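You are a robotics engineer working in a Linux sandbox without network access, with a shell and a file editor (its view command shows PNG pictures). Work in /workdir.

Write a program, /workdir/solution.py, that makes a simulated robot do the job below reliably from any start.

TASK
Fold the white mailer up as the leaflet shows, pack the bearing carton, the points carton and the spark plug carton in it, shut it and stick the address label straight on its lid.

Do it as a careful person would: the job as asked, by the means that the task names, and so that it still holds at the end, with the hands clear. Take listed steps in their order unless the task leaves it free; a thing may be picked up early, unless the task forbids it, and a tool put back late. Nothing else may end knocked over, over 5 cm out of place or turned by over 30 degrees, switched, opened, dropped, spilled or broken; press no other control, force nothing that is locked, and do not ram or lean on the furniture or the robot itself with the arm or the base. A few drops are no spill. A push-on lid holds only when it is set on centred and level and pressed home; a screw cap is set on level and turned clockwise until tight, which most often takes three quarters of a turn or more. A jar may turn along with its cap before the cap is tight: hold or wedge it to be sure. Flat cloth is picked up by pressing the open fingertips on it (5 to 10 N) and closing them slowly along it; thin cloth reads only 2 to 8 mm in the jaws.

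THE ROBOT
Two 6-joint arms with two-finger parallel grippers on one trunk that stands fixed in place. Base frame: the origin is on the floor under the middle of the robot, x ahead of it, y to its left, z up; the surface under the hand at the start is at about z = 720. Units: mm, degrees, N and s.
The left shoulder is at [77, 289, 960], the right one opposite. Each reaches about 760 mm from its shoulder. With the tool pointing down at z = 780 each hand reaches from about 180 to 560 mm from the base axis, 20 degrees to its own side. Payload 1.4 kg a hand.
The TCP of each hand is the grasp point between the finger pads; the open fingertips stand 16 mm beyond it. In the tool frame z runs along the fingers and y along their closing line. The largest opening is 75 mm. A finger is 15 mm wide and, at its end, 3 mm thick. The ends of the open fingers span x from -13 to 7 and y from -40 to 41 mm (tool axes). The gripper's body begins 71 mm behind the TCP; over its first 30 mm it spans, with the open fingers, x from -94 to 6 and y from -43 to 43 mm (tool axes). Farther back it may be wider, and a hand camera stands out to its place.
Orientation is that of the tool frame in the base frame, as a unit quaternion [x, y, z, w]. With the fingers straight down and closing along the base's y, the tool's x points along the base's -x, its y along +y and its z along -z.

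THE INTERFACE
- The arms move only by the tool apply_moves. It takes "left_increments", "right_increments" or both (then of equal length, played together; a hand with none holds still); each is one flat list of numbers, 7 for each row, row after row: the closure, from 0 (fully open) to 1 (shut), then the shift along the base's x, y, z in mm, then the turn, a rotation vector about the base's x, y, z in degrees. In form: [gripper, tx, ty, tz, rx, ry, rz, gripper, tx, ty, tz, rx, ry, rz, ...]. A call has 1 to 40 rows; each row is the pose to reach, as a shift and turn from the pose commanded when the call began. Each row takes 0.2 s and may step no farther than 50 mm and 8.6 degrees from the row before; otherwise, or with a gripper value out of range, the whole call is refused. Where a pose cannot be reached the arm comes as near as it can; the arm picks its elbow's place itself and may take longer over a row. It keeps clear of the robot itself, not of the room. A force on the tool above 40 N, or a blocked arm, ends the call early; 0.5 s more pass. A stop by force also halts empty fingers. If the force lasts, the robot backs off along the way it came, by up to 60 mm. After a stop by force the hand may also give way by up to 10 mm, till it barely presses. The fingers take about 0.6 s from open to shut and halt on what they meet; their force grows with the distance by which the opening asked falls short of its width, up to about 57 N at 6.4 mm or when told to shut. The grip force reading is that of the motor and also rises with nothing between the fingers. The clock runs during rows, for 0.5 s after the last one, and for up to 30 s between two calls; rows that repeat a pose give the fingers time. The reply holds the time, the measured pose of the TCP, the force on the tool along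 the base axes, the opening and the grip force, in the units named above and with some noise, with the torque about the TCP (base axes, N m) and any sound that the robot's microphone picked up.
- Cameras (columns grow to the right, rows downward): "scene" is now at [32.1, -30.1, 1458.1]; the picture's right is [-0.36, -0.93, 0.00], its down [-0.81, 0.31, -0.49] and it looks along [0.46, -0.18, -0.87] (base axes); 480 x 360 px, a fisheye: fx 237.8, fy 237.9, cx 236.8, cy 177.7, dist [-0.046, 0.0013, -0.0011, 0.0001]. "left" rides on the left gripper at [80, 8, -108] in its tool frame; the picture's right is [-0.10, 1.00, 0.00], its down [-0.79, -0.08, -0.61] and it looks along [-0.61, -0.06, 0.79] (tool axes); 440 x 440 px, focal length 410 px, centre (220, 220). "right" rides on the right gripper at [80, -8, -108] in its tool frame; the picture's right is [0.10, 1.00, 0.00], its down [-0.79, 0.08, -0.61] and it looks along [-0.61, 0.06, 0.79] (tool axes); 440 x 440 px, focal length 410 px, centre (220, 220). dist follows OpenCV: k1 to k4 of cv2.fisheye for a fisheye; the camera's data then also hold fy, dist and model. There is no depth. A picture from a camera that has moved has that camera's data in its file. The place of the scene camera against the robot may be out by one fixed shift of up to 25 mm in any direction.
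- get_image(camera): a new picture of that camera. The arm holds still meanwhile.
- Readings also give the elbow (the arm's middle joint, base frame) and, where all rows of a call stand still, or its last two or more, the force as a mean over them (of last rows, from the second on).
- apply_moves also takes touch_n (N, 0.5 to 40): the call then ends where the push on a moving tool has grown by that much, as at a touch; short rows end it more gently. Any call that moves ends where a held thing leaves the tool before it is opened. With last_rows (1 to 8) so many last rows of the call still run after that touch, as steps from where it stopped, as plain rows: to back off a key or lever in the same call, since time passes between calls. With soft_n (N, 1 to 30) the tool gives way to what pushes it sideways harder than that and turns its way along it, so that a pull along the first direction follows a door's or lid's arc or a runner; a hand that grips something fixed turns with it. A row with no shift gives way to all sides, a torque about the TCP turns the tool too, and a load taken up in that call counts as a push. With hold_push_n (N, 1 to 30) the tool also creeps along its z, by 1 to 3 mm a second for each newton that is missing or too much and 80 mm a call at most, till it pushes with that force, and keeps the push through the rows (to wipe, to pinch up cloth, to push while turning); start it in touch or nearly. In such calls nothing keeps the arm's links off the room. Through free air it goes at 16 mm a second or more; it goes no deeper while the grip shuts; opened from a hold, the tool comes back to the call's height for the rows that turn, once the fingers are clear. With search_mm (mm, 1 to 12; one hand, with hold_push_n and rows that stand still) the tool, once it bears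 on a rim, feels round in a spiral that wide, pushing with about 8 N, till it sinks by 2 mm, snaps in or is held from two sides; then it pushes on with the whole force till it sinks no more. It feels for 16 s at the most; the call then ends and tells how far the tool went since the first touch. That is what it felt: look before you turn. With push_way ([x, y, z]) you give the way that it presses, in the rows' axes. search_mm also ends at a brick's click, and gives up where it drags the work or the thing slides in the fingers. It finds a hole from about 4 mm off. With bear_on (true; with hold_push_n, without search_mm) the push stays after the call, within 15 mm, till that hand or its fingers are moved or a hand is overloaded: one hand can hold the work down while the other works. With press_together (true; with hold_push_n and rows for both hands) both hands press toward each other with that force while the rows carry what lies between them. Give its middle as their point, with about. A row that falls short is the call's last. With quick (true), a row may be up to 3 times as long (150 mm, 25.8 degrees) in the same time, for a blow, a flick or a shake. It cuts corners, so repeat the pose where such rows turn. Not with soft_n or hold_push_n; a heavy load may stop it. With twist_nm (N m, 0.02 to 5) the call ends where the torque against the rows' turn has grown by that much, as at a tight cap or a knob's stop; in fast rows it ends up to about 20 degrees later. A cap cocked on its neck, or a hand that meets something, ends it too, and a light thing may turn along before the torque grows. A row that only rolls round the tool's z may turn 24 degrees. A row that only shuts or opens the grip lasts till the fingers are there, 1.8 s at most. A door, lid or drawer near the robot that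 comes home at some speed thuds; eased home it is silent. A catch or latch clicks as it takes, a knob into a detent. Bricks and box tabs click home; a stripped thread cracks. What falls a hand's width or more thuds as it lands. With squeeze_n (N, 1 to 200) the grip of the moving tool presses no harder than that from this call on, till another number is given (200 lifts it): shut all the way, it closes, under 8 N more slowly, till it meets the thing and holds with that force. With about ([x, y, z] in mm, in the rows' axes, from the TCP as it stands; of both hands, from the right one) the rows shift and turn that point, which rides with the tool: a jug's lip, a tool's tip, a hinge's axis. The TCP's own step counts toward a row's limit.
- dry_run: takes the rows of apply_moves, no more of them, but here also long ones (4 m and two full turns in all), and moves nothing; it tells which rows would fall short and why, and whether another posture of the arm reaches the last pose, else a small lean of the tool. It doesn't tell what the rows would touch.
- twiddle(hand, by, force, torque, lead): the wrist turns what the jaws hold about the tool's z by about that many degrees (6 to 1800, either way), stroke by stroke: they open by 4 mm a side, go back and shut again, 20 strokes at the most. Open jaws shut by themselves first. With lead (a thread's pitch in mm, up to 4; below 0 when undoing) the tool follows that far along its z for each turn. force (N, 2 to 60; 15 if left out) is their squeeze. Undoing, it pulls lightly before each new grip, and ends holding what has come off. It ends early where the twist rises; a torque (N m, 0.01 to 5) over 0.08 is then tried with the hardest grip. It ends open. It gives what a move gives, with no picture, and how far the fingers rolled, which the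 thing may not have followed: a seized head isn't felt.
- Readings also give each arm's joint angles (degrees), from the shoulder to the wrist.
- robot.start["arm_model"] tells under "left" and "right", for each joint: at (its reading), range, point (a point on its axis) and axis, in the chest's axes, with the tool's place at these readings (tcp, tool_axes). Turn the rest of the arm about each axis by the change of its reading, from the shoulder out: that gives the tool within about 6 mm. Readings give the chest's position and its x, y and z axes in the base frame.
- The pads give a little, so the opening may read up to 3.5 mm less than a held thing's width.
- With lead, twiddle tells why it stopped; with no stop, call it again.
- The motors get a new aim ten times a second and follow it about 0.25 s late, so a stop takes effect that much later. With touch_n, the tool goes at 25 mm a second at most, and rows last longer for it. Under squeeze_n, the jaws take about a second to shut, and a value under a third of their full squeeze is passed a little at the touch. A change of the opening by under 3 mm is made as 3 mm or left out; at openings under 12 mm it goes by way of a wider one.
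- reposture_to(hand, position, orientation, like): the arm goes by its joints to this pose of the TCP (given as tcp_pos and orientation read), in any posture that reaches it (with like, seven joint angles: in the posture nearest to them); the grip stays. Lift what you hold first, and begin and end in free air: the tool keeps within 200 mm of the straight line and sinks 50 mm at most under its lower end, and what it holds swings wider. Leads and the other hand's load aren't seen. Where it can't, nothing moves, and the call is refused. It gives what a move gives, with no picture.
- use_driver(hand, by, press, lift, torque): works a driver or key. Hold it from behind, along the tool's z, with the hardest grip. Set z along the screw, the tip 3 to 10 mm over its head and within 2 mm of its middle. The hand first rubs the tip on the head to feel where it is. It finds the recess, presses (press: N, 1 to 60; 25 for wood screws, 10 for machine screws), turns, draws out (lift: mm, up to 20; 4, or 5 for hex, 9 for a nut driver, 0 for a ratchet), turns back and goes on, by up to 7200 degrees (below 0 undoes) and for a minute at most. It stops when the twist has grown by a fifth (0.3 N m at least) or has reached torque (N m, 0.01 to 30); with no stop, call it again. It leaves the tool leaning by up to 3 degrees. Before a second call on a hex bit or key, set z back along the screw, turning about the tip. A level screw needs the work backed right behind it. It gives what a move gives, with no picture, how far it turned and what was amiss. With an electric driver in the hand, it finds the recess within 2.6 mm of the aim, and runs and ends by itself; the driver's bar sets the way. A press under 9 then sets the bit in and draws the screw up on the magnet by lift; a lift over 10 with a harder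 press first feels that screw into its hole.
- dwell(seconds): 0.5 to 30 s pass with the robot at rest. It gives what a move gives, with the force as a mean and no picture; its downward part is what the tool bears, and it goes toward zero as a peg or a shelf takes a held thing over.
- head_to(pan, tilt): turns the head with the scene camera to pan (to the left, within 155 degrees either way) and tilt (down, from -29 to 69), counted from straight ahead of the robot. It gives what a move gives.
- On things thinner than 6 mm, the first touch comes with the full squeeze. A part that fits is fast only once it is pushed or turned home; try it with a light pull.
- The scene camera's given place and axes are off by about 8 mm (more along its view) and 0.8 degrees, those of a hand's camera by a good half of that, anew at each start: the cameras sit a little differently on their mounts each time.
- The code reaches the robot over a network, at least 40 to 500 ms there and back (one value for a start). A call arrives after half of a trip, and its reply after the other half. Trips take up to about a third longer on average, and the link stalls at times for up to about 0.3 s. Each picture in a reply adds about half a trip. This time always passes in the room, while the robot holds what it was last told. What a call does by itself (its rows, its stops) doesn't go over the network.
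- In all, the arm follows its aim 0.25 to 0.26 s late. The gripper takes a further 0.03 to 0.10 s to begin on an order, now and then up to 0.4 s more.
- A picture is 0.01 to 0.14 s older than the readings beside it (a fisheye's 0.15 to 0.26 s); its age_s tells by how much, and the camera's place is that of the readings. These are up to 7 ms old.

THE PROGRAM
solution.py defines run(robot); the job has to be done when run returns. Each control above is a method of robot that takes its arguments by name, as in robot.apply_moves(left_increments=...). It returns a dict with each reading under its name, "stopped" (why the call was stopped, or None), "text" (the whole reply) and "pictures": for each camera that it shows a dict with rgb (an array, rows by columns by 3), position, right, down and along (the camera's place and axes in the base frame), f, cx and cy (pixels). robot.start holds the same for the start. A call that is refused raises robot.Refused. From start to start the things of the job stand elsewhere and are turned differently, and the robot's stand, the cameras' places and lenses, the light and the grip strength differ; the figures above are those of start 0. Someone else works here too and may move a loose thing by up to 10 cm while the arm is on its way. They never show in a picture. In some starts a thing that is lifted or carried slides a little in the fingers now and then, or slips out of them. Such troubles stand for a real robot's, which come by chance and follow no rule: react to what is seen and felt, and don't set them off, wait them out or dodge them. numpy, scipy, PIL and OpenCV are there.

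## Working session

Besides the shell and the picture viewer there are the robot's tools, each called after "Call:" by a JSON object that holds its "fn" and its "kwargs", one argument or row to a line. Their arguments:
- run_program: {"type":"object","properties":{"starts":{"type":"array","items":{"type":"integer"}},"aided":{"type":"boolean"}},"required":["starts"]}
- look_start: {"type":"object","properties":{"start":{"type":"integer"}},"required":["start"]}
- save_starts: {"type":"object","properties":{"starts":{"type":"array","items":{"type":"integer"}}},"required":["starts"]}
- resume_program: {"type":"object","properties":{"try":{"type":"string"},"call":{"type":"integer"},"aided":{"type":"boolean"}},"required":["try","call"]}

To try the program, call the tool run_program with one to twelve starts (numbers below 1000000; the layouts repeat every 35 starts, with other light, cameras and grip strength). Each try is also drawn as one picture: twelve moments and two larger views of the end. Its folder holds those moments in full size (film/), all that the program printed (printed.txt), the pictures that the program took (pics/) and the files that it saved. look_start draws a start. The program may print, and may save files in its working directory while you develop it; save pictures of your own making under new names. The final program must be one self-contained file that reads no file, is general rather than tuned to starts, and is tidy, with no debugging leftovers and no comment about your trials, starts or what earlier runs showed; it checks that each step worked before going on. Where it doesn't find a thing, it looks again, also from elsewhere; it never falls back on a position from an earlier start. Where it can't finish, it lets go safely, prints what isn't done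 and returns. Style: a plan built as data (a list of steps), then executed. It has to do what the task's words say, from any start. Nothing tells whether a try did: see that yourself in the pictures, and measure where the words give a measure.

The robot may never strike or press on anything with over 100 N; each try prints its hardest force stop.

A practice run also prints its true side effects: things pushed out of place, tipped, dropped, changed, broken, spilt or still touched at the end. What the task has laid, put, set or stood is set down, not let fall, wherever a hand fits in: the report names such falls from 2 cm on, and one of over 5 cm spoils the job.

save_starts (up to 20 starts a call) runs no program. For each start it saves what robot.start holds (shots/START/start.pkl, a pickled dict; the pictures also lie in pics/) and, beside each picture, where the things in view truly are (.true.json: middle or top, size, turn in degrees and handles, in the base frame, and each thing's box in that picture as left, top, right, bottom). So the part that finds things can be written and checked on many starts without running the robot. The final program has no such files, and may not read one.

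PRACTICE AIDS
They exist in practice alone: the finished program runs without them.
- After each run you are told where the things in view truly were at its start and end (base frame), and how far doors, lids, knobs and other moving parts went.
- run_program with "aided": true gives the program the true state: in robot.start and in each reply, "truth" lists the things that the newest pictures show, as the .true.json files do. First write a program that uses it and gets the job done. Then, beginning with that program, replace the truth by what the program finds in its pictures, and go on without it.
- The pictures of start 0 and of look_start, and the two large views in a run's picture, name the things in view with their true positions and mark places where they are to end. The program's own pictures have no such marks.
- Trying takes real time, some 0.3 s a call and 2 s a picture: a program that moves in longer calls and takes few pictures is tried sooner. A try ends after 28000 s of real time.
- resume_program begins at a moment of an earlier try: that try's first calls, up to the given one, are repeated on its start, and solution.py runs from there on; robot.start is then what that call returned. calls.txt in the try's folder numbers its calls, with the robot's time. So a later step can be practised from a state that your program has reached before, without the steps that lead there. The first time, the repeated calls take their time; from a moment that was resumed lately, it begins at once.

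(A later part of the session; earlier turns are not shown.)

```bash
cd /workdir; cat src/a_geom.py src/b_arm.py
```

```text
"""Fold a roll-end mailer, pack three cartons in it, shut it and stick the label on its lid.

Lengths are in mm, angles in degrees. A pose is a 4 x 4 matrix. The mailer's frame has its origin
on the table under the middle of the floor panel, x to the mailer's right and y toward its lid.
"""
import cv2
import numpy as np
from scipy.ndimage import map_coordinates
from scipy.optimize import least_squares
from scipy.spatial.transform import Rotation

TABLE = 720.0
CARD = 2.8
UP = np.array([0.0, 0.0, 1.0])


class Failed(Exception):
    """A step could not be done."""


# ---------------------------------------------------------------- geometry

def unit(v):
    v = np.asarray(v, float)
    return v / np.linalg.norm(v, axis=-1, keepdims=True)


def wrap(angle):
    return (angle + 180.0) % 360.0 - 180.0


def cos(angle):
    return np.cos(np.radians(angle))


def sin(angle):
    return np.sin(np.radians(angle))


def shift(x=0.0, y=0.0, z=0.0):
    T = np.eye(4)
    T[:3, 3] = x, y, z
    return T


def turn(axis, angle):
    T = np.eye(4)
    i, j = (axis + 1) % 3, (axis + 2) % 3
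    T[i, i] = T[j, j] = cos(angle)
    T[j, i] = sin(angle)
    T[i, j] = -T[j, i]
    return T


def rx(angle):
    return turn(0, angle)


def ry(angle):
    return turn(1, angle)


def rz(angle):
    return turn(2, angle)


def nudge(v):
    """The pose given by a shift v[:3] and a rotation vector v[3:]."""
    T = shift(*v[:3])
    T[:3, :3] = cv2.Rodrigues(np.radians(np.asarray(v[3:6], float)))[0]
    return T


def rotvec(R):
    return Rotation.from_matrix(R[:3, :3]).as_rotvec(degrees=True)


def inv(T):
    I = np.eye(4)
    I[:3, :3] = T[:3, :3].T
    I[:3, 3] = -I[:3, :3] @ T[:3, 3]
    return I


def apply(T, points):
    return np.asarray(points, float) @ T[:3, :3].T + T[:3, 3]


def rotate(T, vectors):
    return np.asarray(vectors, float) @ T[:3, :3].T


def yaw_of(T):
    return np.degrees(np.arctan2(T[1, 0], T[0, 0]))


def on_table(x, y, yaw):
    return shift(x, y, TABLE) @ rz(yaw)


def blend(A, B, s):
    """The pose at the share s of the way from A to B."""
    T = nudge(np.r_[0, 0, 0, s * rotvec(B @ inv(A))]) @ A
    T[:3, 3] = A[:3, 3] + s * (B[:3, 3] - A[:3, 3])
    return T


def gap(A, B):
    """The distance and the angle between two poses."""
    return np.linalg.norm(A[:3, 3] - B[:3, 3]), np.linalg.norm(rotvec(B @ inv(A)))


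def tool(point, along, camera_side):
    """The pose of the fingertips at point, with the fingers running along the given direction."""
    z = unit(along)
    x = unit(np.asarray(camera_side, float) - z * np.dot(camera_side, z))
    T = shift(*point)
    T[:3, :3] = np.c_[x, np.cross(z, x), z]
    return T


# ---------------------------------------------------------------- arms

JOINT_RANGE = np.array([[-148, 173], [-88, 118], [2, 175], [-88, 88], [2, 178], [-118, 118]], float)
FRICTION = np.array([0.28, 1.08, 0.68, 0.6, 0.62, 0.62])     # how far each joint trails its aim
STIFFNESS = np.array([80.0, 80.0, 80.0, 10.0, 10.0, 10.0])   # N m / rad
OPEN = 75.0
TIP = shift(1, 0, 16)                                        # between the fingertips, from the TCP
FLANGE = shift(166.3, 0, -44) @ ry(90)

# What an arm's readings are off by, and how far that may be: joint zeros, sag under the arm's own
# weight, the place and lean of its foot, and the seat of its camera.
ZERO, SAG, FOOT, MOUNT, GEAR = slice(0, 6), slice(6, 12), slice(12, 18), slice(18, 24), slice(24, 30)
ARM_MEAN = np.r_[np.zeros(6), 0, 0.07, 0.15, 1.0, 2.0, 0.5, np.zeros(4), -1.0, 0, np.zeros(12)]
ARM_SPREAD = np.r_[1.5, 1.5, 1.5, 3, 3, 3, 0.01, 0.05, 0.15, 0.5, 0.8, 0.5, 8, 5, 4, 0.5, 0.6, 0.01,
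                   6, 4, 8, 0.6, 0.6, 0.6, 0.4, 0.2, 0.3, 0.3, 0.5, 0.1]


def chain(side, q):
    """The TCP's pose, and a point on each joint's axis and that axis, for the joint angles q."""
    links = ((shift(60, 300 * side, 960), 2, -side, q[0]), (shift(20), 1, 1, q[1]),
             (shift(z=264), 1, 1, q[2] - 90), (shift(245, 0, 60), 1, 1, q[3]),
             (shift(74), 2, side, q[4] - 90), (np.eye(4), 0, -side, q[5]))
    T, points, axes = np.eye(4), [], []
    for link, axis, sign, angle in links:
        T = T @ link @ turn(axis, sign * angle)
        points.append(T[:3, 3])
        axes.append(sign * T[:3, axis])
    return T @ FLANGE, np.array(points), np.array(axes)


def joints_for(side, T):
    """The joint angles for a TCP pose, and the room left to the nearest limit (below 0: out of reach)."""
    wrist = apply(T, [-44, 0, -166.3]) - [60, 300 * side, 960]
    swing = np.degrees(np.arctan2(wrist[1], wrist[0]))
    z, wrist = rotate(rz(-swing), [T[:3, 2], wrist])
    q5 = 90 + side * np.degrees(np.arcsin(np.clip(z[1], -1, 1)))
    pitch = wrap(np.degrees(np.arctan2(-z[2], z[0])) - 90) + 90
    x, y = wrist[0] - 20 - 74 * cos(pitch), wrist[2] + 74 * sin(pitch)
    upper, fore, span = 264.0, np.hypot(245, 60), np.hypot(x, y)
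    bend = np.arccos(np.clip((span ** 2 - upper ** 2 - fore ** 2) / (2 * upper * fore), -1, 1))
    q2 = np.degrees(np.arctan2(x, y) - np.arctan2(fore * np.sin(bend), upper + fore * np.cos(bend)))
    q3 = np.degrees(bend + np.arctan2(60, 245))
    roll = inv(rz(swing) @ ry(pitch) @ rz(side * (q5 - 90))) @ T @ ry(-90)
    q = np.array([-side * swing, q2, q3, pitch - q2 - q3 + 90, q5,
                  -side * np.degrees(np.arctan2(roll[2, 1], roll[1, 1]))])
    return q, min((q - JOINT_RANGE[:, 0]).min(), (JOINT_RANGE[:, 1] - q).min(), upper + fore - span)


def pose_of(position, *axes):
    T = shift(*position)
    u, _, v = np.linalg.svd(np.array(axes, float).T)
    T[:3, :3] = u @ v
    return T


class Arm:
    """One arm: its readings, what it was last told, and where its fingertips truly are."""

    def __init__(self, name, reply):
        self.name, self.side = name, 1 if name == "left" else -1
        self.errors = ARM_MEAN.copy()
        self.read(reply)
        picture = reply["pictures"][name]
        self.lens = inv(chain(self.side, self.q)[0]) @ pose_of(
            picture["position"], picture["right"], picture["down"], picture["along"])
        self.aim = self.q.copy()        # the joint angles last commanded
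        self.lead = np.zeros(6)         # the part of the aim that overcomes the joints' friction
        self.goal = self.q.copy()       # the readings wanted
        self.push = np.zeros(3)         # the force wanted at the fingertips
        self.width = self.opening

    def read(self, reply):
        if self.name + "_joint angles" in reply:
            self.q = np.delete(np.array(reply[self.name + "_joint angles"], float), 2)
            self.opening = reply[self.name + "_opening"]
            self.grip_force = reply[self.name + "_finger_force"]
            self.force = np.array(reply.get(self.name + "_mean force", reply[self.name + "_force"]), float)

    def bent(self, q, errors):
        """How far the links stand from the readings q."""
        T, points, axes = chain(self.side, q)
        weights = ((8.0, apply(T, [-35, 0, -120]), 6), (10.0, (points[2] + points[3]) / 2, 3), (5.0, points[3], 3))
        load = sum((np.arange(6) < reach) * (axes * np.cross(at - points, -newtons * UP)).sum(1)
                   for newtons, at, reach in weights) / 1000
        return errors[ZERO] + errors[SAG] * load + errors[GEAR] * (q - [30, 25, 90, 50, 90, 0]) / 60

    def foot(self, errors):
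        shoulder = shift(60, 300 * self.side, 960)
        return shoulder @ nudge(errors[FOOT]) @ inv(shoulder)

    def tcp(self, q, errors):
        return self.foot(errors) @ chain(self.side, q + self.bent(q, errors))[0]

    def camera(self, q, errors):
        return self.tcp(q, errors) @ self.lens @ nudge(errors[MOUNT])

    def tip_at(self, q):
        return self.tcp(q, self.errors) @ TIP

    @property
    def tip(self):
        torque = np.radians(self.aim - self.lead - self.q) * STIFFNESS
        return self.tip_at(self.q - self.errors[SAG] * torque)

    @property
    def wanted(self):
        return self.tip_at(self.goal)

    def solve(self, tip):
        """The readings at which the fingertips truly have this pose, and the room left to the limits."""
        true, room = joints_for(self.side, inv(self.foot(self.errors)) @ tip @ inv(TIP))
        q = true - self.bent(true - self.errors[ZERO], self.errors)
        return q, min(room, (q - JOINT_RANGE[:, 0]).min(), (JOINT_RANGE[:, 1] - q).min())

    def give(self, q, force):
        """How far the joints' aim has to lie beyond q for the fingertips to push with this force."""
        T, points, axes = chain(self.side, q)
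        torque = (axes * np.cross((T @ TIP)[:3, 3] - points, force)).sum(1) / 1000
        return np.degrees(torque / STIFFNESS) + self.errors[SAG] * torque


class Way:
    """A stretch of one hand's motion: where it ends, and its opening and push there."""

    def __init__(self, tip=None, width=None, push=None, joints=None):
        self.tip, self.width, self.push, self.joints = tip, width, push, joints


class Rig:
    """The robot's two arms, moved so that the true fingertips follow given paths."""

    def __init__(self, robot):
        self.robot = robot
        self.left, self.right = Arm("left", robot.start), Arm("right", robot.start)
        self.arms = (self.left, self.right)
        self.heard = ""

    def call(self, control, **arguments):
        reply = getattr(self.robot, control)(**arguments)
        for arm in self.arms:
            arm.read(reply)
        self.heard += str(reply.get("sound", ""))
        return reply

    def wait(self, seconds=0.5):
        self.call("dwell", seconds=seconds)

    def send(self, aims, **options):
        """Plays rows of (joint aims, opening) for one or both arms."""
        for first in range(0, max(map(len, aims.values())), 40):
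            rows = {}
            for arm, steps in aims.items():
                origin, flat = chain(arm.side, arm.aim)[0], []
                for arm.aim, arm.width in steps[first:first + 40]:
                    T = chain(arm.side, arm.aim)[0]
                    flat += [1 - arm.width / OPEN, *(T[:3, 3] - origin[:3, 3]), *rotvec(T @ inv(origin))]
                rows[arm.name + "_increments"] = [float(v) for v in flat]
            reply = self.call("apply_moves", **rows, **options)
            if reply["stopped"] or any("out of reach" in key for key in reply):
                raise Failed("a move was cut short: %s" % (reply["stopped"] or "out of reach"))

    def move(self, paths, speed=120.0, **options):
        """Moves one or both hands through lists of Ways, stretch by stretch in step."""
        paths = {arm: [w if isinstance(w, Way) else Way(w) for w in ways] for arm, ways in paths.items()}
        aims = {arm: [] for arm in paths}
        state = {arm: (arm.goal, arm.width, arm.push, arm.lead) for arm in paths}
        for k in range(max(map(len, paths.values()))):
            ways = {arm: ways[k] if k < len(ways) else Way() for arm, ways in paths.items()}
            count = max(self.rows_for(arm, state[arm], way, speed) for arm, way in ways.items())
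            for arm, way in ways.items():
                q0, width0, push0, lead = state[arm]
                width = width0 if way.width is None else way.width
                push = push0 if way.push is None else np.asarray(way.push, float)
                q, begin = q0, arm.tip_at(q0)
                for s in np.arange(1, count + 1) / count:
                    last = q
                    if way.joints is not None:
                        q = q0 + s * (way.joints - q0)
                    elif way.tip is not None:
                        q, room = arm.solve(blend(begin, way.tip, s))
                        if room < 1.5:
                            raise Failed("the %s hand can't reach %s" % (arm.name, way.tip[:3, 3].round()))
                    lead = np.clip(lead + 12 * (q - last), -FRICTION, FRICTION)
                    aims[arm].append((q + lead + arm.give(q, push0 + s * (push - push0)),
                                      width0 + s * (width - width0)))
                state[arm] = q, width, push, lead
        for arm in paths:
            arm.goal, _, arm.push, arm.lead = state[arm]
        self.send(aims, **options)

    @staticmethod
    def rows_for(arm, state, way, speed):
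        q0, width, push, _ = state
        begin = arm.tip_at(q0)
        end = way.tip if way.tip is not None else begin if way.joints is None else arm.tip_at(way.joints)
        distance, angle = gap(begin, end)
        swing = np.abs(arm.solve(end)[0] - q0).max()
        rows = max(distance / (0.2 * speed), max(angle, swing) / min(0.05 * speed, 5.0))
        if way.joints is not None:
            rows = max(rows, np.abs(way.joints - q0)[:3].sum() / (0.025 * speed))
        if way.width is not None:
            rows = max(rows, abs(way.width - width) / (0.4 * speed))
        if way.push is not None:
            rows = max(rows, np.linalg.norm(way.push - push) / 2.0)
        return max(1, int(np.ceil(rows)))

    def settle(self, *arms, within=0.8, tries=4):
        """Trims the aim of free hands till the readings are the wanted ones."""
        for _ in range(tries):
            self.wait()
            aims = {}
            for arm in arms:
                distance, angle = gap(arm.tip, arm.wanted)
                if distance > within or angle > within:
                    miss = arm.goal - arm.q
                    onward = np.sign(miss) == np.sign(arm.lead)
                    trimmed = np.where(onward, arm.lead + miss, np.sign(miss) * 0.85 * FRICTION)
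                    arm.lead = np.where(np.abs(miss) > 0.12, np.clip(trimmed, -3, 3), arm.lead)
                    aims[arm] = [(arm.goal + arm.lead + arm.give(arm.goal, arm.push), arm.width)]
            if not aims:
                return
            self.send(aims)
```

```bash
cd /workdir; cat src/b_box.py dev/devlib.py dev/x.py
```

```text
# ---------------------------------------------------------------- the mailer

def mirrored(half):
    return list(half) + [(-x, y) for x, y in half[::-1] if x]


def flipped(outline, sx=1, sy=1):
    return [(sx * x, sy * y) for x, y in outline[::sx * sy]]


def list_panels():
    """Each panel of the flat blank: its parent, a point of its crease, the way it runs from there, its outline."""
    panels = {
        "floor": (None, None, None, mirrored([(103.3, -61.5), (103.3, 61.5)])),
        "front": ("floor", (0, -61.5), (0, -1), mirrored(
            [(0, -111.5), (4, -112.3), (7.2, -114.5), (9.3, -118), (10, -122.3), (99.8, -122.3), (99.8, -61.5)])),
        "back": ("floor", (0, 61.5), (0, 1), mirrored([(99.8, 61.5), (99.8, 122.4)])),
        "lid": ("back", (0, 122.4), (0, 1), mirrored([(92, 122.4), (92, 242.4)])),
        "tuck": ("lid", (0, 242.4), (0, 1), mirrored(
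            [(87.8, 242.4), (87.8, 277), (86.3, 283.5), (82, 290), (76, 294.8), (68, 297.3)]))}
    ear = [(99.8, 64.3), (153.7, 64.3), (157.6, 68), (157.6, 104.2), (133, 118.4), (99.8, 120.7)]
    for side, s in (("left", -1), ("right", 1)):
        for name, parent, x, outline in (
                ("front ear", "front", 99.8, flipped(ear, 1, -1)), ("back ear", "back", 99.8, ear),
                ("outer", "floor", 103.3, [(103.3, -63.3), (164.3, -63.3), (164.3, 63.3), (103.3, 63.3)]),
                ("top", side + " outer", 164.3, [(164.3, -59), (171.1, -59), (171.1, 59), (164.3, 59)]),
                ("inner", side + " top", 171.1, [(171.1, -59), (230.3, -56), (230.3, 56), (171.1, 59)]),
                ("wing", "lid", 92, [(92, 123.5), (97, 123.5), (101, 126.7), (109, 130.6), (115.3, 135.3), (121.7, 141.5),
                                     (133.6, 157), (144.2, 176), (144.2, 217.7), (92, 235.8)])):
            panels[side + " " + name] = parent, (s * x, 0), (s, 0), flipped(outline, s)
    return panels


PANELS = list_panels()


def fold(name, angle):
    """How folding a panel's crease moves the panel, in the flat blank's frame."""
    _, point, way, _ = PANELS[name]
    crease = shift(*point, CARD / 2) @ rz(np.degrees(np.arctan2(way[1], way[0])))
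    return crease @ ry(-angle) @ inv(crease)


def folded(name, angles):
    """The pose that takes a panel's points from the flat blank to their place with the creases at these angles."""
    parent = PANELS[name][0]
    return np.eye(4) if parent is None else folded(parent, angles) @ fold(name, angles.get(name, 0.0))


import pickle, os, sys, copyreg
np.set_printoptions(precision=1,suppress=True,linewidth=200)
class Spy:
    """dev wrapper: counts calls, keeps the newest truth"""
    def __init__(s,robot,n=0): s.r=robot; s.n=n; s.start=robot.start; s.Refused=robot.Refused; s.truth={t['name']:t for t in robot.start.get('truth',[])}; s.last=robot.start
    def __getattr__(s,k):
        def f(**a):
            r=getattr(s.r,k)(**a); s.n+=1; s.last=r
            s.truth={t['name']:t for t in r.get('truth',[])}
            for key in r:
                if 'sound' in key or 'hear' in key or 'short' in key or 'reach' in key: print('   [%d] %s: %s'%(s.n,key,r[key]))
            if r.get('stopped'): print('   [%d] STOP'%s.n,r['stopped'])
            return r
        return f
def _arm(name,d):
    a=Arm.__new__(Arm); a.__dict__.update(d); return a
class P(pickle.Pickler):
    def persistent_id(s,o):
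        if isinstance(o,Spy): return 'spy'
        if isinstance(o,type) and globals().get(o.__name__) is o: return 'cls:'+o.__name__
    def reducer_override(s,o):
        if globals().get(type(o).__name__) is type(o) and not isinstance(o,(type,Spy)): return copyreg._reconstructor,(type(o),object,None),o.__dict__
        return NotImplemented
def save(job,name):
    spy=job.rig.robot
    with open(f'ck_{name}.pkl','wb') as f: P(f).dump((job,spy.n))
    print('CHECKPOINT',name,'call',spy.n)
def restore(robot,run,name):
    spy=Spy(robot)
    class U(pickle.Unpickler):
        def persistent_load(s,pid): return spy if pid=='spy' else globals()[pid[4:]]
    job,spy.n=U(open(f'/workdir/runs/{run}/ck_{name}.pkl','rb')).load()
    return job
AB={'left':'L','right':'R','front':'f','back':'b','outer':'out','inner':'in','wall':'W','ear':'E','lid':'lid','wing':'wing','top':'top','tuck':'tuck','flap':''}
def angles(job):
    T=job.rig.robot.truth; s=' '.join(''.join(AB[w] for w in n.split()[2:])+'=%d'%round(t['now']) for n,t in sorted(T.items()) if 'now' in t)
    m=T.get('white mailer')
    return s+(' | %s yaw %.0f tilt %s'%([int(v) for v in m['centre']],m['yaw'],m['tilt']) if m else '')
def where(job,arm): return '%s %s F%s w%.0f'%(arm.name[0],apply(inv(job.frame),arm.tip[:3,3]),rotate(inv(job.frame),arm.force),arm.opening)
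def show(job,label,*cams):
    job.rig.wait()
    for c in cams:
        r=job.rig.call('get_image',camera=c); cv2.imwrite('s_%03d_%s_%s.png'%(job.rig.robot.n,label.replace(' ','_'),c),r['pictures'][c]['rgb'][...,::-1])
    print(f'[{job.rig.robot.n}]',label,*[where(job,a) for a in job.arms if a.tip[2,3]<915 or abs(a.tip[1,3])<400],'|',angles(job))
def brief(job,label,arm,cam,*keys):
    job.rig.wait()
    for c in cam.split():
        r=job.rig.call('get_image',camera=c); cv2.imwrite('s_%03d_%s_%s.png'%(job.rig.robot.n,label.replace(' ','_'),c),r['pictures'][c]['rgb'][...,::-1])
    print(f'[{job.rig.robot.n}]',label,where(job,arm),*[w for w in angles(job).split() if w.split('=')[0] in keys])
_wait=Rig.wait
def _logged(s,seconds=0.5):
    _wait(s,seconds)
    if isinstance(s.robot,Spy):
        with open('log.txt','a') as f:
            for a in s.arms: print(a.side,*a.aim,*a.q,*a.force,*s.robot.last[a.name+'_wrist_torque'],file=f)
Rig.wait=_logged
import re
def dry(job,arm,tips):
    origin=chain(arm.side,arm.aim)[0]; flat=[]
    for T in tips:
        T=T@inv(TIP); flat+=[1-arm.width/OPEN,*(T[:3,3]-origin[:3,3]),*rotvec(T@inv(origin))]
    return job.rig.robot.dry_run(**{arm.name+'_increments':[float(v) for v in flat]})
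def finger(T,toward,width):
    return T@shift(0,-np.sign(T[:3,1]@toward)*(width/2+2),0)
def run(robot):
    job=restore(robot,'008_start18','cal')
    rig,L,R,B=job.rig,job.left,job.right,job.frame
    hold=lambda z:B@tool((35,62,z),(-sin(35),0,-cos(35)),(1,0,0))
    def t(y,z,a=8,w=24): return B@finger(tool((-25,y,z),(0.15,sin(a),-cos(a)),(-1,0,0)),(0,-1,0),w)
    job.swing({R:hold(100),L:t(-130,80)}); rig.move({R:[Way(hold(15),width=75)],L:[Way(t(-130,10),width=24)]}); rig.settle(R,L)
    rig.move({R:[hold(6),Way(push=(0,0,-20))]},25); brief(job,'hold',R,'')
    K=('fW','yaw')
    arc=lambda a,r=61:t(-61.5-r*cos(a),0.5+r*sin(a)-min(a/10,3),8+a/6)
    rig.move({L:[t(-129,0),t(-116,0)]},20)
    rig.move({L:[Way(t(-120,0),push=rotate(B,(0,4,0)))]},25);brief(job,'push',L,'left',*K)
    rig.move({L:[arc(10),arc(20),Way(arc(30),push=rotate(B,(0,4,0)))]},25); brief(job,'30',L,'left',*K)
    rig.move({L:[arc(45),Way(arc(60),push=rotate(B,(0,3,0))),arc(75)]},25); brief(job,'75',L,'left',*K)
    def p(a,r=48):
        y,z=-61.5-r*cos(a)-3*sin(a),1.4+r*sin(a)-3*cos(a); return B@tool((-40,y,z),(0.5,0.45-max(a-90,0)/200,-1),(-1,0,0))
    rig.move({L:[Way(p(20,62),push=(0,0,0)),Way(width=0)]},40); brief(job,'off',L,'left',*K)
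    rig.move({L:[Way(p(a),push=rotate(B,np.array((0,sin(a),cos(a)))*min(max(a-40,0)/30,3))) for a in range(20,141,10)]},60); rig.wait(10); brief(job,'140',L,'left scene',*K); print(angles(job))
    rig.move({L:[Way(p(a),push=(0,0,0)) for a in range(130,49,-10)]},60); brief(job,'back',L,'left',*K)
    rig.move({L:[shift(0,0,80)@p(50)],R:[Way(push=(0,0,0)),hold(100)]}); print(angles(job))
    save(job,'F')
```

```bash
cd /workdir; cat src/c_see.py src/d_cal.py src/e_job.py dev/shape.py dev/sheet.py; ls runs/025_start18 runs/025_start18/pics | head -40
```

```text
# ---------------------------------------------------------------- pictures

class View:
    """A picture with the pose of the camera that took it."""

    def __init__(self, picture):
        self.rgb = picture["rgb"].astype(np.float32)
        self.pose = pose_of(picture["position"], picture["right"], picture["down"], picture["along"])
        self.focal = np.array([picture["f"], picture.get("fy", picture["f"])])
        self.centre = np.array([picture["cx"], picture["cy"]]) - 0.5
        self.fisheye = picture.get("dist")
        self.free = np.ones(self.rgb.shape[:2], np.float32)     # 0 where the hand hides the room

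    def project(self, points, pose=None):
        p = apply(inv(self.pose if pose is None else pose), points)
        if self.fisheye is None:
            return p[..., :2] / np.maximum(p[..., 2:], 1e-3) * self.focal + self.centre
        radius = np.maximum(np.hypot(p[..., 0], p[..., 1]), 1e-9)
        angle = np.arctan2(radius, p[..., 2])
        bent = angle * np.polyval([*self.fisheye[::-1], 1], angle ** 2)
        return p[..., :2] * (bent / radius)[..., None] * self.focal + self.centre

    def plan(self, frame, xs, ys, image=None):
        """The picture as seen square on to the plane z = 0 of frame: rows run along ys, columns along xs."""
        x, y = np.meshgrid(xs, ys)
        uv = self.project(apply(frame, np.stack([x, y, 0 * x], -1))).astype(np.float32)
        return cv2.remap(self.rgb if image is None else image, uv[..., 0], uv[..., 1], cv2.INTER_LINEAR)


def sample(image, uv):
    return map_coordinates(image, [uv[..., 1], uv[..., 0]], order=1, cval=0.0)


def blur(image, sigma):
    return cv2.GaussianBlur(np.asarray(image, np.float32), (0, 0), sigma)


def edge_points(polygon, step=4.0, closed=True):
    """Points along a counter-clockwise outline in the plane z = 0, and the outward normals there."""
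    polygon = np.asarray(polygon, float)
    points, normals = [], []
    for a, b in zip(polygon if closed else polygon[:-1], np.roll(polygon, -1, 0)):
        count = int(np.linalg.norm(b - a) / step)
        for s in (np.arange(count) + 0.5) / max(count, 1):
            points.append([*(a + s * (b - a)), 0])
            normals.append([*unit([(b - a)[1], (a - b)[0]]), 0])
    return np.array(points), np.array(normals)


BLANK = mirrored([
    (0, -111.5), (4, -112.3), (7.2, -114.5), (9.3, -118), (10, -122.3), (99.5, -122.3), (100, -120.5), (133, -118),
    (157.6, -104.1), (157.6, -68), (153.7, -64.3), (153.7, -63.3), (165, -63.3), (165, -59), (230.3, -56), (230.3, -44),
    (233, -43), (233, -22), (230.3, -21), (230.3, 21), (233, 22), (233, 43), (230.3, 44), (230.3, 56), (165, 59.2),
    (165, 63.3), (153.7, 63.3), (153.7, 64.3), (157.6, 68), (157.6, 104.3), (133, 118.7), (101, 120.8), (100, 122.4),
    (97, 123.5), (101, 126.7), (109, 130.6), (115.3, 135.3), (121.7, 141.5), (133.6, 157), (144.2, 176), (144.2, 217.7),
    (94, 235.2), (93.5, 242.5), (87.8, 242.5), (87.8, 277), (86.3, 283.5), (82, 290), (76, 294.8), (68, 297.3), (0, 297.3)])
SLOTS = [[(x - 1.9, y - 12.3), (x - 1.9, y + 12.3), (x + 1.9, y + 12.3), (x + 1.9, y - 12.3)]
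         for x in (-96.5, 96.5) for y in (-32, 32)]
BLANK_EDGE, BLANK_NORMAL = (np.vstack(part) for part in zip(*map(edge_points, [BLANK] + SLOTS)))
BLANK_EDGE[:, 2] = CARD


def whiteness(view):
    """About 1 on white card and about 0.3 on the table."""
    blue = blur(view.rgb[..., 2], 0.7)
    return blue / np.percentile(blue[view.free > 0], 90 if view.fisheye is None else 95)


def find_edges(view, image, points, normals, reach, least=0.15, pose=None):
    """Seeks, across each model edge, the steepest outward fall of image: which are found, where, and the way across."""
    uv = view.project(points, pose)
    across = unit(view.project(points + normals[0], pose) - uv + 1e-9)
    along = unit(view.project(points + normals[1], pose) - uv + 1e-9)
    across = unit(across - along * (across * along).sum(1, keepdims=True) + 1e-9)
    steps = np.arange(-reach - 1, reach + 1.01, 0.25)
    line = uv[:, None] + across[:, None] * steps[:, None]
    profile = sample(image, line)
    fall = profile[:, :-8] - profile[:, 8:]
    best = fall.argmax(1)
    found = (fall.max(1) > least) & (sample(view.free, line).min(1) > 0.99) & (best > 0) & (best < fall.shape[1] - 1)
    return found, uv + across * steps[4:-4][best][:, None], across


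def fit_edges(view, image, model, x, spread, reaches, least=0.15):
    """Fits the parameters x of model(x) -> (points, (normals, tangents)) to the edges in a picture.

    Gives the parameters, the information on them and the share of the visible edge that fits.
    """
    prior = np.array(x, float)
    for reach in reaches:
        points, normals = model(x)
        found, seen, across = find_edges(view, image, points, normals, reach, least)
        if found.sum() < 12:
            return prior, np.zeros((len(x), len(x))), 0.0

        def misses(x):
            return ((view.project(model(x)[0][found]) - seen[found]) * across[found]).sum(1)

        for _ in range(3):
            miss = misses(x)
            slope = np.array([misses(x + d) - miss for d in np.eye(len(x)) * 0.01]).T / 0.01
            weight = 1 / (1 + (miss / (0.25 * reach)) ** 2)
            information = slope.T @ (weight[:, None] * slope)
            x = x - np.linalg.solve(information + np.diag(spread ** -2.0),
                                    slope.T @ (weight * miss) + (x - prior) / spread ** 2)
    visible = sample(view.free, view.project(model(x)[0])) > 0.99
    return x, information, (np.abs(misses(x)) < 1).sum() / max(visible.sum(), 1)


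def blank_model(frame_of):
    def model(x):
        T = frame_of(x)
        return apply(T, BLANK_EDGE), (rotate(T, BLANK_NORMAL), rotate(T, np.cross(UP, BLANK_NORMAL)))
    return model


def find_blank(view):
    """The flat blank's frame from a scene picture, and the share of its outline that is seen there."""
    pitch = 5.0
    xs, ys = np.arange(-150, 1101, pitch), np.arange(-650, 751, pitch)
    white = whiteness(view)
    plan = view.plan(shift(z=TABLE), xs, ys, np.clip((white - 0.45) * 6, 0, 1))
    half, best = 66, (-np.inf,)
    for yaw in range(-180, 180, 4):
        inside = np.zeros((2 * half + 1,) * 2, np.float32)
        corners = np.array(BLANK) @ rz(yaw)[:2, :2].T / pitch + half
        cv2.fillPoly(inside, [np.round(corners * 8).astype(np.int32)], 1.0, shift=3)
        scores = cv2.matchTemplate(plan, blur(inside, 0.8) - blur(inside, 3), cv2.TM_CCORR)
        _, score, _, (i, j) = cv2.minMaxLoc(scores)
        best = max(best, (score, xs[i + half], ys[j + half], yaw))
    x, _, share = fit_edges(view, white, blank_model(lambda x: on_table(*x)), np.array(best[1:], float),
                            np.array([20.0, 20, 5]), (5, 4, 3, 3))
    return on_table(*x), share


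def match_blank(view, frame, search):
    """Where the blank seems to lie for this view's camera pose: its frame, the information on it, the share seen."""
    white = whiteness(view)
    pivot = view.pose[:3, 3] + view.pose[:3, 2] * (TABLE - view.pose[2, 3]) / min(view.pose[2, 2], -0.5)
    frame_of = lambda x: shift(*pivot) @ nudge(x) @ shift(*-pivot) @ frame
    x, best = np.zeros(6), -np.inf
    soft = blur(np.clip((white - 0.45) * 5, 0, 1), 2)
    grid = np.arange(-search, search + 1, 3.0)
    shifts = np.array([(a, b, 0) for a in grid for b in grid])
    for yaw in np.arange(-int(search / 7.5), int(search / 7.5) + 1) * 1.5:
        points, (normals, _) = blank_model(frame_of)(np.r_[np.zeros(5), yaw])
        outer, inner = (view.project((points + d * normals)[::3] + shifts[:, None]) for d in (3, -3))
        scores = ((sample(soft, inner) - sample(soft, outer)) * sample(view.free, outer) * sample(view.free, inner)).sum(1)
        if scores.max() > best:
            best, x = scores.max(), np.r_[shifts[scores.argmax()], 0, 0, yaw]
    reaches = (14, 10, 7, 5, 3, 2, 2) if view.fisheye is None else (4, 3, 3, 2, 2)
    x, _, _ = fit_edges(view, white, blank_model(frame_of), x, np.array([50.0, 50, 30, 8, 8, 8]), reaches)
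    frame = frame_of(x)
    _, information, share = fit_edges(view, white, blank_model(lambda x: frame @ nudge(x)), np.zeros(6), np.ones(6), (2,))
    return frame, information, share


# ---------------------------------------------------------------- calibration

class Survey:
    """Works out the errors of the arms and cameras from pictures of the flat blank."""

    def __init__(self, arms):
        self.arms = arms
        self.places = []            # x, y and yaw of the blank, each time that it has lain still
        self.sightings = []
        self.tips = {}              # where each hand's camera shows its open fingertips
        self.scene_error = np.zeros(6)

    def add(self, arm, view, given, frame, information):
        """Notes a sighting by an arm's camera, or by the scene camera, whose pose is read as given."""
        slack = np.diag([0.5, 0.5, 0.5, 0.15, 0.15, 0.15]) ** 2
        weight = np.linalg.cholesky(np.linalg.inv(np.linalg.inv(information + 1e-4 * np.eye(6)) + slack)).T
        self.sightings.append((arm, given, inv(view.pose) @ frame, weight, len(self.places) - 1))

    def solve(self):
        count = len(ARM_MEAN)
        for_arm = {arm: slice(k * count, (k + 1) * count) for k, arm in enumerate(self.arms)}
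        scene, places = slice(2 * count, 2 * count + 6), slice(2 * count + 6, None)
        mean = np.r_[ARM_MEAN, ARM_MEAN, np.zeros(6)]
        spread = np.r_[ARM_SPREAD, ARM_SPREAD, 14, 14, 16, 0.8, 0.8, 0.8]

        def misses(x, sighting):
            arm, given, seen, weight, place = sighting
            camera = given @ nudge(x[scene]) if arm is None else arm.camera(given, x[for_arm[arm]])
            T = inv(camera @ seen) @ on_table(*x[places][3 * place:3 * place + 3])
            return weight @ np.r_[T[:3, 3], rotvec(T)]

        def tip_misses(x, arm):
            view, pixels = self.tips[arm]
            return (view.project(OPEN_TIPS, arm.lens @ nudge(x[for_arm[arm]][MOUNT])) - pixels).ravel() / 1.2

        x = np.r_[self.arms[0].errors, self.arms[1].errors, self.scene_error, np.ravel(self.places)]
        index = np.arange(len(x))
        terms = [(misses, s, np.r_[index[scene if s[0] is None else for_arm[s[0]]], index[places][3 * s[4]:3 * s[4] + 3]])
                 for s in self.sightings] + [(tip_misses, arm, index[for_arm[arm]][MOUNT]) for arm in self.tips]
        for _ in range(3):
            normal = np.diag(np.r_[spread ** -2.0, np.full(len(x) - len(spread), 1e-6)])
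            gradient = np.r_[(x[:len(mean)] - mean) / spread ** 2, np.zeros(len(x) - len(spread))]
            sizes = []
            for function, item, used in terms:
                miss = function(x, item)
                slope = np.array([function(x + 0.01 * (index == k), item) - miss for k in used]).T / 0.01
                weight = 1 / np.sqrt(1 + miss @ miss / 25)
                normal[np.ix_(used, used)] += weight * slope.T @ slope
                gradient[used] += weight * slope.T @ miss
                sizes.append(np.linalg.norm(miss))
            x = x - np.linalg.solve(normal, gradient)
        for arm in self.arms:
            arm.errors = x[for_arm[arm]]
        self.scene_error, self.places = x[scene], list(x[places].reshape(-1, 3))
        return np.array(sizes)


def find_tips(views):
    """The pixels of the two fingertips, from pictures of one hand's camera with its fingers open."""
    bright = blur(np.max([v.rgb[..., 0] / np.percentile(v.rgb[..., 0], 90) for v in views], 0), 0.7)
    dark = cv2.morphologyEx((bright < 0.62).astype(np.uint8), cv2.MORPH_OPEN, np.ones((3, 3)))
    labels = cv2.connectedComponents(dark)[1]
    hand = (dark > 0) & np.isin(labels, labels[-40])
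    tips = []
    for first in (0, hand.shape[1] // 2):
        rows, columns = np.nonzero(hand[:, first:first + hand.shape[1] // 2])
        tips.append([first + columns[rows <= rows.min() + 3].mean(), rows.min() - 0.5])
    return np.array(tips), hand


OPEN_TIPS = np.array([[5.5, -39.5, 16], [5.5, 39.5, 16]])


# ---------------------------------------------------------------- the job

HEAD = dict(pan=0.0, tilt=58.0)


class Job:
    """The robot, and what it knows of the things on the table."""

    def __init__(self, robot):
        self.rig = Rig(robot)
        self.left, self.right = self.arms = self.rig.arms
        self.survey = Survey(self.arms)
        self.masks = {}
        self.frame = None           # the mailer's

    def look(self, arm=None):
        """A picture from an arm's camera or from the scene camera, with its corrected pose."""
        name = arm.name if arm else "scene"
        self.rig.wait()
        view = View(self.rig.call("get_image", camera=name)["pictures"][name])
        if arm:
            view.given, view.pose = arm.q, arm.camera(arm.q, arm.errors)
            view.free = self.masks.get(arm, view.free)
        else:
            view.given, view.pose = view.pose, view.pose @ nudge(self.survey.scene_error)
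        return view

    def swing(self, targets, speed=200.0):
        """Takes hands through free air, by their joints, to the given poses."""
        self.rig.move({arm: [Way(joints=arm.solve(tip)[0])] for arm, tip in targets.items()}, speed)

    def park(self, *arms):
        self.swing({arm: tool((230, 500 * arm.side, 930), -UP, rotate(rz(45 * arm.side), (-1, 0, 0))) for arm in arms})

    def survey_poses(self, arm, count):
        """Varied poses, well over the table, from which a hand's camera sees the blank."""
        random, poses = np.random.default_rng(0), []
        while len(poses) < count:
            T = rz(random.uniform(-80, 20) * arm.side) @ ry(180 - random.uniform(-20, 45)) @ rx(random.uniform(-25, 25))
            T = T @ rz(random.uniform(-100, 100))
            camera = T @ inv(TIP) @ arm.lens
            target = apply(self.frame, [random.uniform(-130, 130), random.uniform(-60, 170), 0])
            T[:3, 3] = target - rotate(camera, [0, -0.2, 1]) * random.uniform(230, 340) - camera[:3, 3]
            q, room = arm.solve(T)
            if room > 12 and camera[2, 2] < -0.55 and T[2, 3] > TABLE + 115 and 230 < T[0, 3] < 620:
                poses.append(q)
        route = [arm.goal]
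        while poses:
            route.append(poses.pop(int(np.argmin([np.abs(q - route[-1]).max() for q in poses]))))
        return route[1:]

    def calibrate(self):
        self.rig.call("head_to", **HEAD)
        self.park(*self.arms)
        view = self.look()
        self.frame, share = find_blank(view)
        self.survey.places.append([*self.frame[:2, 3], yaw_of(self.frame)])
        self.survey.add(None, view, view.given, *match_blank(view, self.frame, 3)[:2])
        for arm in self.arms:
            views = []
            for q in self.survey_poses(arm, 10):
                self.rig.move({arm: [Way(joints=q, width=OPEN)]}, 200)
                views.append(self.look(arm))
            self.park(arm)
            tips, hand = find_tips(views)
            self.survey.tips[arm] = views[0], tips
            self.masks[arm] = 1 - cv2.dilate(hand.astype(np.float32), np.ones((7, 7)))
            for k, view in enumerate(views):
                view.free, view.pose = self.masks[arm], arm.camera(view.given, arm.errors)
                frame, information, share = match_blank(view, on_table(*self.survey.places[-1]), 45 if k < 3 else 15)
                if share > 0.7:
                    self.survey.add(arm, view, view.given, frame, information)
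                    sizes = self.survey.solve()
        print(sizes.round(1))
        self.frame = on_table(*self.survey.places[-1])


from scipy.spatial import ConvexHull, cKDTree
def _hullpts(v,step=4):
    v=np.array(v,float); h=ConvexHull(v); out=[]
    for a,b,c in v[h.simplices]:
        n=int(max(np.linalg.norm(a-b),np.linalg.norm(a-c),np.linalg.norm(b-c))/step)+1
        i,j=np.meshgrid(np.arange(n+1),np.arange(n+1)); m=i+j<=n
        out.append(a+np.outer(i[m]/n,b-a)+np.outer(j[m]/n,c-a))
    p=np.vstack(out); _,k=np.unique((p/(step*0.7)).round(),axis=0,return_index=True); return np.vstack([p[k],v])
def _box(x,y,z): return [(a,b,c) for a in x for b in y for c in z]
def _cyl(c,r,z): return [(c[0]+r*cos(a),c[1]+r*sin(a),h) for a in range(0,360,30) for h in z]
FINGER=[_hullpts([(-4,0,16.5),(6,0,16.5),(-4,1.5,16.5),(6,1.5,16.5),(6,0,0),(6,6,0),(-13,0,0),(-10,6,0)],2),
        _hullpts([(6,0,0),(6,6,0),(-13,0,0),(-10,6,0),(-30,0,-10),(-50,0,-32),(6,13,-20),(-35,13,-20),(6,0,-57),(6,30,-45),(6,30,-57),(-70,0,-45),(-60,28,-45),(-90,0,-53),(-90,0,-57),(-90,28,-57)])]
FINGER=np.vstack(FINGER)
PLATE=_hullpts(_box((-95,6),(-50,50),(-57,-85)),6); MOTOR=_hullpts(_cyl((-44,0),29,(-85,-195)),7)
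def hand_points(side,width):
    cam=_hullpts(_box((76,100),(8*side-14,8*side+14),(-104,-132)),6); stalk=_hullpts(_box((-15,80),(-6,6),(-118,-128)),6)
    f=FINGER+[0,width/2,0]
    return dict(f1=f,f2=f*[1,-1,1],plate=PLATE,motor=MOTOR,cam=cam,stalk=stalk)
_HP={}
def hand_cloud(side,width):
    k=(side,round(width))
    if k not in _HP:
        d=hand_points(side,k[1]); _HP[k]=np.vstack(list(d.values())),np.concatenate([[n]*len(p) for n,p in d.items()])
    return _HP[k]
def hand_gap(Ta,wa,Tb,wb):
    a,na=hand_cloud(1,wa); b,nb=hand_cloud(-1,wb)
    d,i=cKDTree(apply(Ta,a)).query(apply(Tb,b)); j=d.argmin(); return d[j],na[i[j]],nb[j]
def _panelpts(name,step=3):
    o=np.array(PANELS[name][3]); lo,hi=o.min(0),o.max(0)
    g=np.array([(x,y) for x in np.arange(lo[0],hi[0],step) for y in np.arange(lo[1],hi[1],step) if cv2.pointPolygonTest(o.astype(np.float32),(float(x),float(y)),False)>=0])
    g=np.vstack([g,edge_points(o,2)[0][:,:2]]); return np.c_[g,np.full(len(g),CARD/2)]
_PP={}
def clearances(side,tip,width,ang,B,skip=(),near=12):
    """hand (tip pose in the base frame) against panels, table, deck"""
    if not _PP: _PP.update({n:_panelpts(n) for n in PANELS})
    p,names=hand_cloud(side,width); p=apply(tip@inv(TIP),p); tree=cKDTree(apply(inv(B),p)); out=[]
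    for n in PANELS:
        if n in skip: continue
        d,i=tree.query(apply(folded(n,ang),_PP[n]),distance_upper_bound=near+2); j=d.argmin()
        if d[j]<near:
            along=-apply(inv(tip),p[i[j]])[2]
            if not(along<20 and abs(folded(n,ang)[2,2])>0.999): out.append('%s:%s@%.0f=%.0f'%(n,names[i[j]],along,d[j]-1.4))
    body=p[apply(inv(tip),p)[:,2]<-30]
    if body[:,2].min()<TABLE+near: out.append('table=%.0f'%(body[:,2].min()-TABLE))
    q,room=joints_for(side,tip@inv(TIP)); P=chain(side,q)[1]
    if room<10: out.append('ROOM=%.0f q=%s'%(room,q.round()))
    if (P[4][0]<205 and P[4][2]<975) or ((p[:,0]<165)&(p[:,2]>800)&(p[:,2]<920)).any(): out.append('DECK')
    return out
import cv2,glob,sys,os,numpy as np
# contact sheet of the s_*.png of the newest (or given) run: sheet.py [run] [pattern] [first] [last] [size]
run=sys.argv[1] if len(sys.argv)>1 and sys.argv[1]!='-' else os.path.basename(max(glob.glob('/workdir/runs/*'),key=os.path.getmtime))
pat=sys.argv[2] if len(sys.argv)>2 else ''
f=sorted(glob.glob(f'/workdir/runs/{run}/s_*{pat}*.png'),key=lambda x:int(os.path.basename(x).split('_')[1]))
if len(sys.argv)>4: f=f[int(sys.argv[3]):int(sys.argv[4])]
S=int(sys.argv[5]) if len(sys.argv)>5 else 330
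ims=[]
for x in f:
    im=cv2.imread(x); im=im[70:270,140:340] if 'scene' in x else im[::-1,::-1]
    im=cv2.resize(im,(S,S),interpolation=cv2.INTER_CUBIC if 'scene' in x else cv2.INTER_AREA); cv2.putText(im,os.path.basename(x)[2:-4],(3,14),0,.5,(0,255,255),1); ims.append(im)
if os.path.exists('/workdir/v/a.png'): os.remove('/workdir/v/a.png')
if ims:
    n=min(len(ims),1700//S); ims+=[0*ims[0]]*(-len(ims)%n)
    cv2.imwrite('/workdir/v/a.png',np.vstack([np.hstack(ims[i:i+n]) for i in range(0,len(ims),n)]))
print(run,len(f))
runs/025_start18:
calls.txt
ck_F.pkl
film
film.png
log.txt
pics
printed.txt
s_082_push_left.png
s_085_30_left.png
s_088_75_left.png
s_091_off_left.png
s_095_140_left.png
s_096_140_scene.png
s_099_back_left.png
solution.py

runs/025_start18/pics:
104_left.json
104_left.png
107_left.json
107_left.png
111_left.json
111_left.png
115_left.json
115_left.png
120_left.json
120_left.png
121_scene.json
121_scene.png
124_left.json
124_left.png
```

View /workdir/start0/pics/000_scene.png

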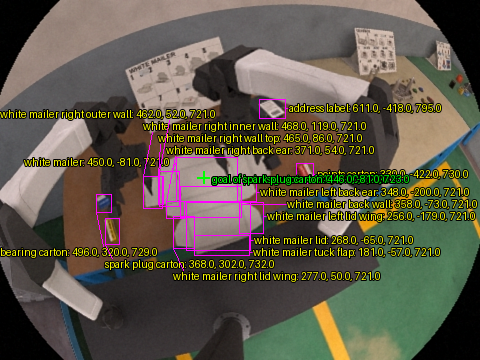

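```bash
cd /workdir; python3 dev/sheet.py 025_start18 '' 0 7 420; cat runs/025_start18/printed.txt; cat runs/014_start18/solution.py | sed -n '/^def run/,$p'; cat runs/014_start18/printed.txt
```

```text
025_start18 7
[78] hold r [29.3 59.   4.6] F[-1.3  0.8 21.3] w75
[82] push l [ -25.6 -113.4    0.9] F[ 1.  -3.4 -1.1] w25 fW=0 yaw
[85] 30 l [-21.7 -75.3  40.8] F[ 1.4  1.1 -0.6] w24 fW=1 yaw
[88] 75 l [-21.9 -44.8  69.9] F[ 0.4 -0.  -0.9] w24 fW=1 yaw
[91] off l [ -44.  -124.7   15.5] F[-0.1  0.1  1.1] w0 fW=1 yaw
[96] 140 l [-44.  -16.8  33.8] F[-0.5 -1.4  0.4] w0 fW=1 yaw
bW=0 fW=1 LbE=0 LfE=0 LinW=0 LoutW=0 lid=0 RbE=0 RinW=0 Rlidwing=0 RoutW=0 RWtop=0 | [434, 31, 721] yaw -88 tilt 0
[99] back l [-44.4 -98.3  33. ] F[-0.1  0.1  1.1] w0 fW=1 yaw
bW=0 fW=1 LbE=0 LfE=0 LoutW=0 lid=0 RbE=0 RinW=0 Rlidwing=0 RoutW=0 RWtop=0 | [434, 31, 722] yaw -88 tilt 0
CHECKPOINT F call 100
def run(robot):
    job=restore(robot,'008_start18','hold')
    rig,L,R,B=job.rig,job.left,job.right,job.frame
    rig.move({R:[Way(push=(0,0,-20))]},25)
    for name,a,w,f in (('pad',8,30,5),('pad',8,30,9),):
        t=lambda y,z:B@tool((-10-20,y,z),(0.0,sin(a),-cos(a)),(-1,0,0))@shift(0,0,0)
        if w:
            t0=t; s=np.sign((inv(B)@t0(0,0))[1,1]); t=lambda y,z:t0(y,z)@shift(0,s*(w/2+2),0)
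        job.swing({L:t(-130,60)}); rig.move({L:[Way(t(-128,10),width=w)]}); rig.settle(L)
        rig.move({L:[t(-128,0.8)]},20);
        rig.move({L:[t(-116,0.8)]},20); brief(job,name+' touch',L,'','fW')
        rig.move({L:[Way(t(-122,0.8),push=rotate(B,(0,f,0)))]},20); brief(job,'push %d'%f,L,'left','fW')
        rig.move({L:[t(-122,6)]},15); brief(job,'up6',L,'left','fW')
        rig.move({L:[t(-121,12)]},15); brief(job,'up12',L,'left','fW')
        rig.move({L:[Way(t(-135,12),push=(0,0,0)),t(-135,60)]},40); brief(job,'off',L,'left','fW')
    # scoop on the left inner wall
    a=26
    t0=lambda x,z:B@tool((x,0,z),(cos(a),0,-sin(a)),(0,1,0))
    s=np.sign((inv(B)@t0(0,0))[2,1]); t=lambda x,z:t0(x,z)@shift(0,s*39.5,0)
    print(L.solve(t(-240,0)))
    job.swing({L:B@tool((-240,0,120),(0.5,0,-1),(0,-1,0))}); rig.move({L:[Way(width=75)]})
    t0=lambda x,z:B@tool((x,0,z),(cos(a),0,-sin(a)),(0,-1,0))
    s=np.sign((inv(B)@t0(0,0))[2,1])
    print(L.solve(t(-240,0)))
    job.swing({L:t(-245,50)}); rig.move({L:[t(-242,10)]}); rig.settle(L)
    rig.move({L:[t(-242,-1)]},20); brief(job,'down',L,'left scene','LinW','LoutW','LWtop')
    for x,z in ((-233,-1),(-228,-1),(-224,-1),(-224,10),(-215,10),(-200,10)):
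        rig.move({L:[t(x,z)]},15); brief(job,f'{x} {z}',L,'left','LinW','LoutW','LWtop')
    save(job,'front')
[127] pad touch l [ -30.1 -104.5    1.8] F[-1.1 -2.2  0.6] w30 fW=0
[130] push 5 l [ -29.3 -102.9    2.4] F[ 1.5 -2.7  0.3] w31 fW=0
[133] up6 l [ -29.3 -102.8    3.6] F[ 0.4 -3.2 -2.1] w31 fW=1
[136] up12 l [ -29.2 -102.7    8.7] F[ 0.5 -3.9 -3. ] w31 fW=6
[139] off l [ -35.  -116.3   61.2] F[ 0.1 -0.2 -0.9] w30 fW=1
[152] pad touch l [ -30.1 -103.9    2.3] F[-1.  -1.9  0.8] w30 fW=0
   [153] left hand out of reach, approached as far as the arm can: row 5 (row 5: the arm would meet the other arm; short by 10.0 mm and 2.0 degrees)
Traceback (most recent call last):
  File "solution.py", line 716, in run
    rig.move({L:[Way(t(-122,0.8),push=rotate(B,(0,f,0)))]},20); brief(job,'push %d'%f,L,'left','fW')
    ~~~~~~~~^^^^^^^^^^^^^^^^^^^^^^^^^^^^^^^^^^^^^^^^^^^^^^^^^^
  File "solution.py", line 309, in move
    self.send(aims, **options)
    ~~~~~~~~~^^^^^^^^^^^^^^^^^
  File "solution.py", line 280, in send
    raise Failed("a move was cut short: %s" % (reply["stopped"] or "out of reach"))
<run_path>.Failed: a move was cut short: out of reach
```

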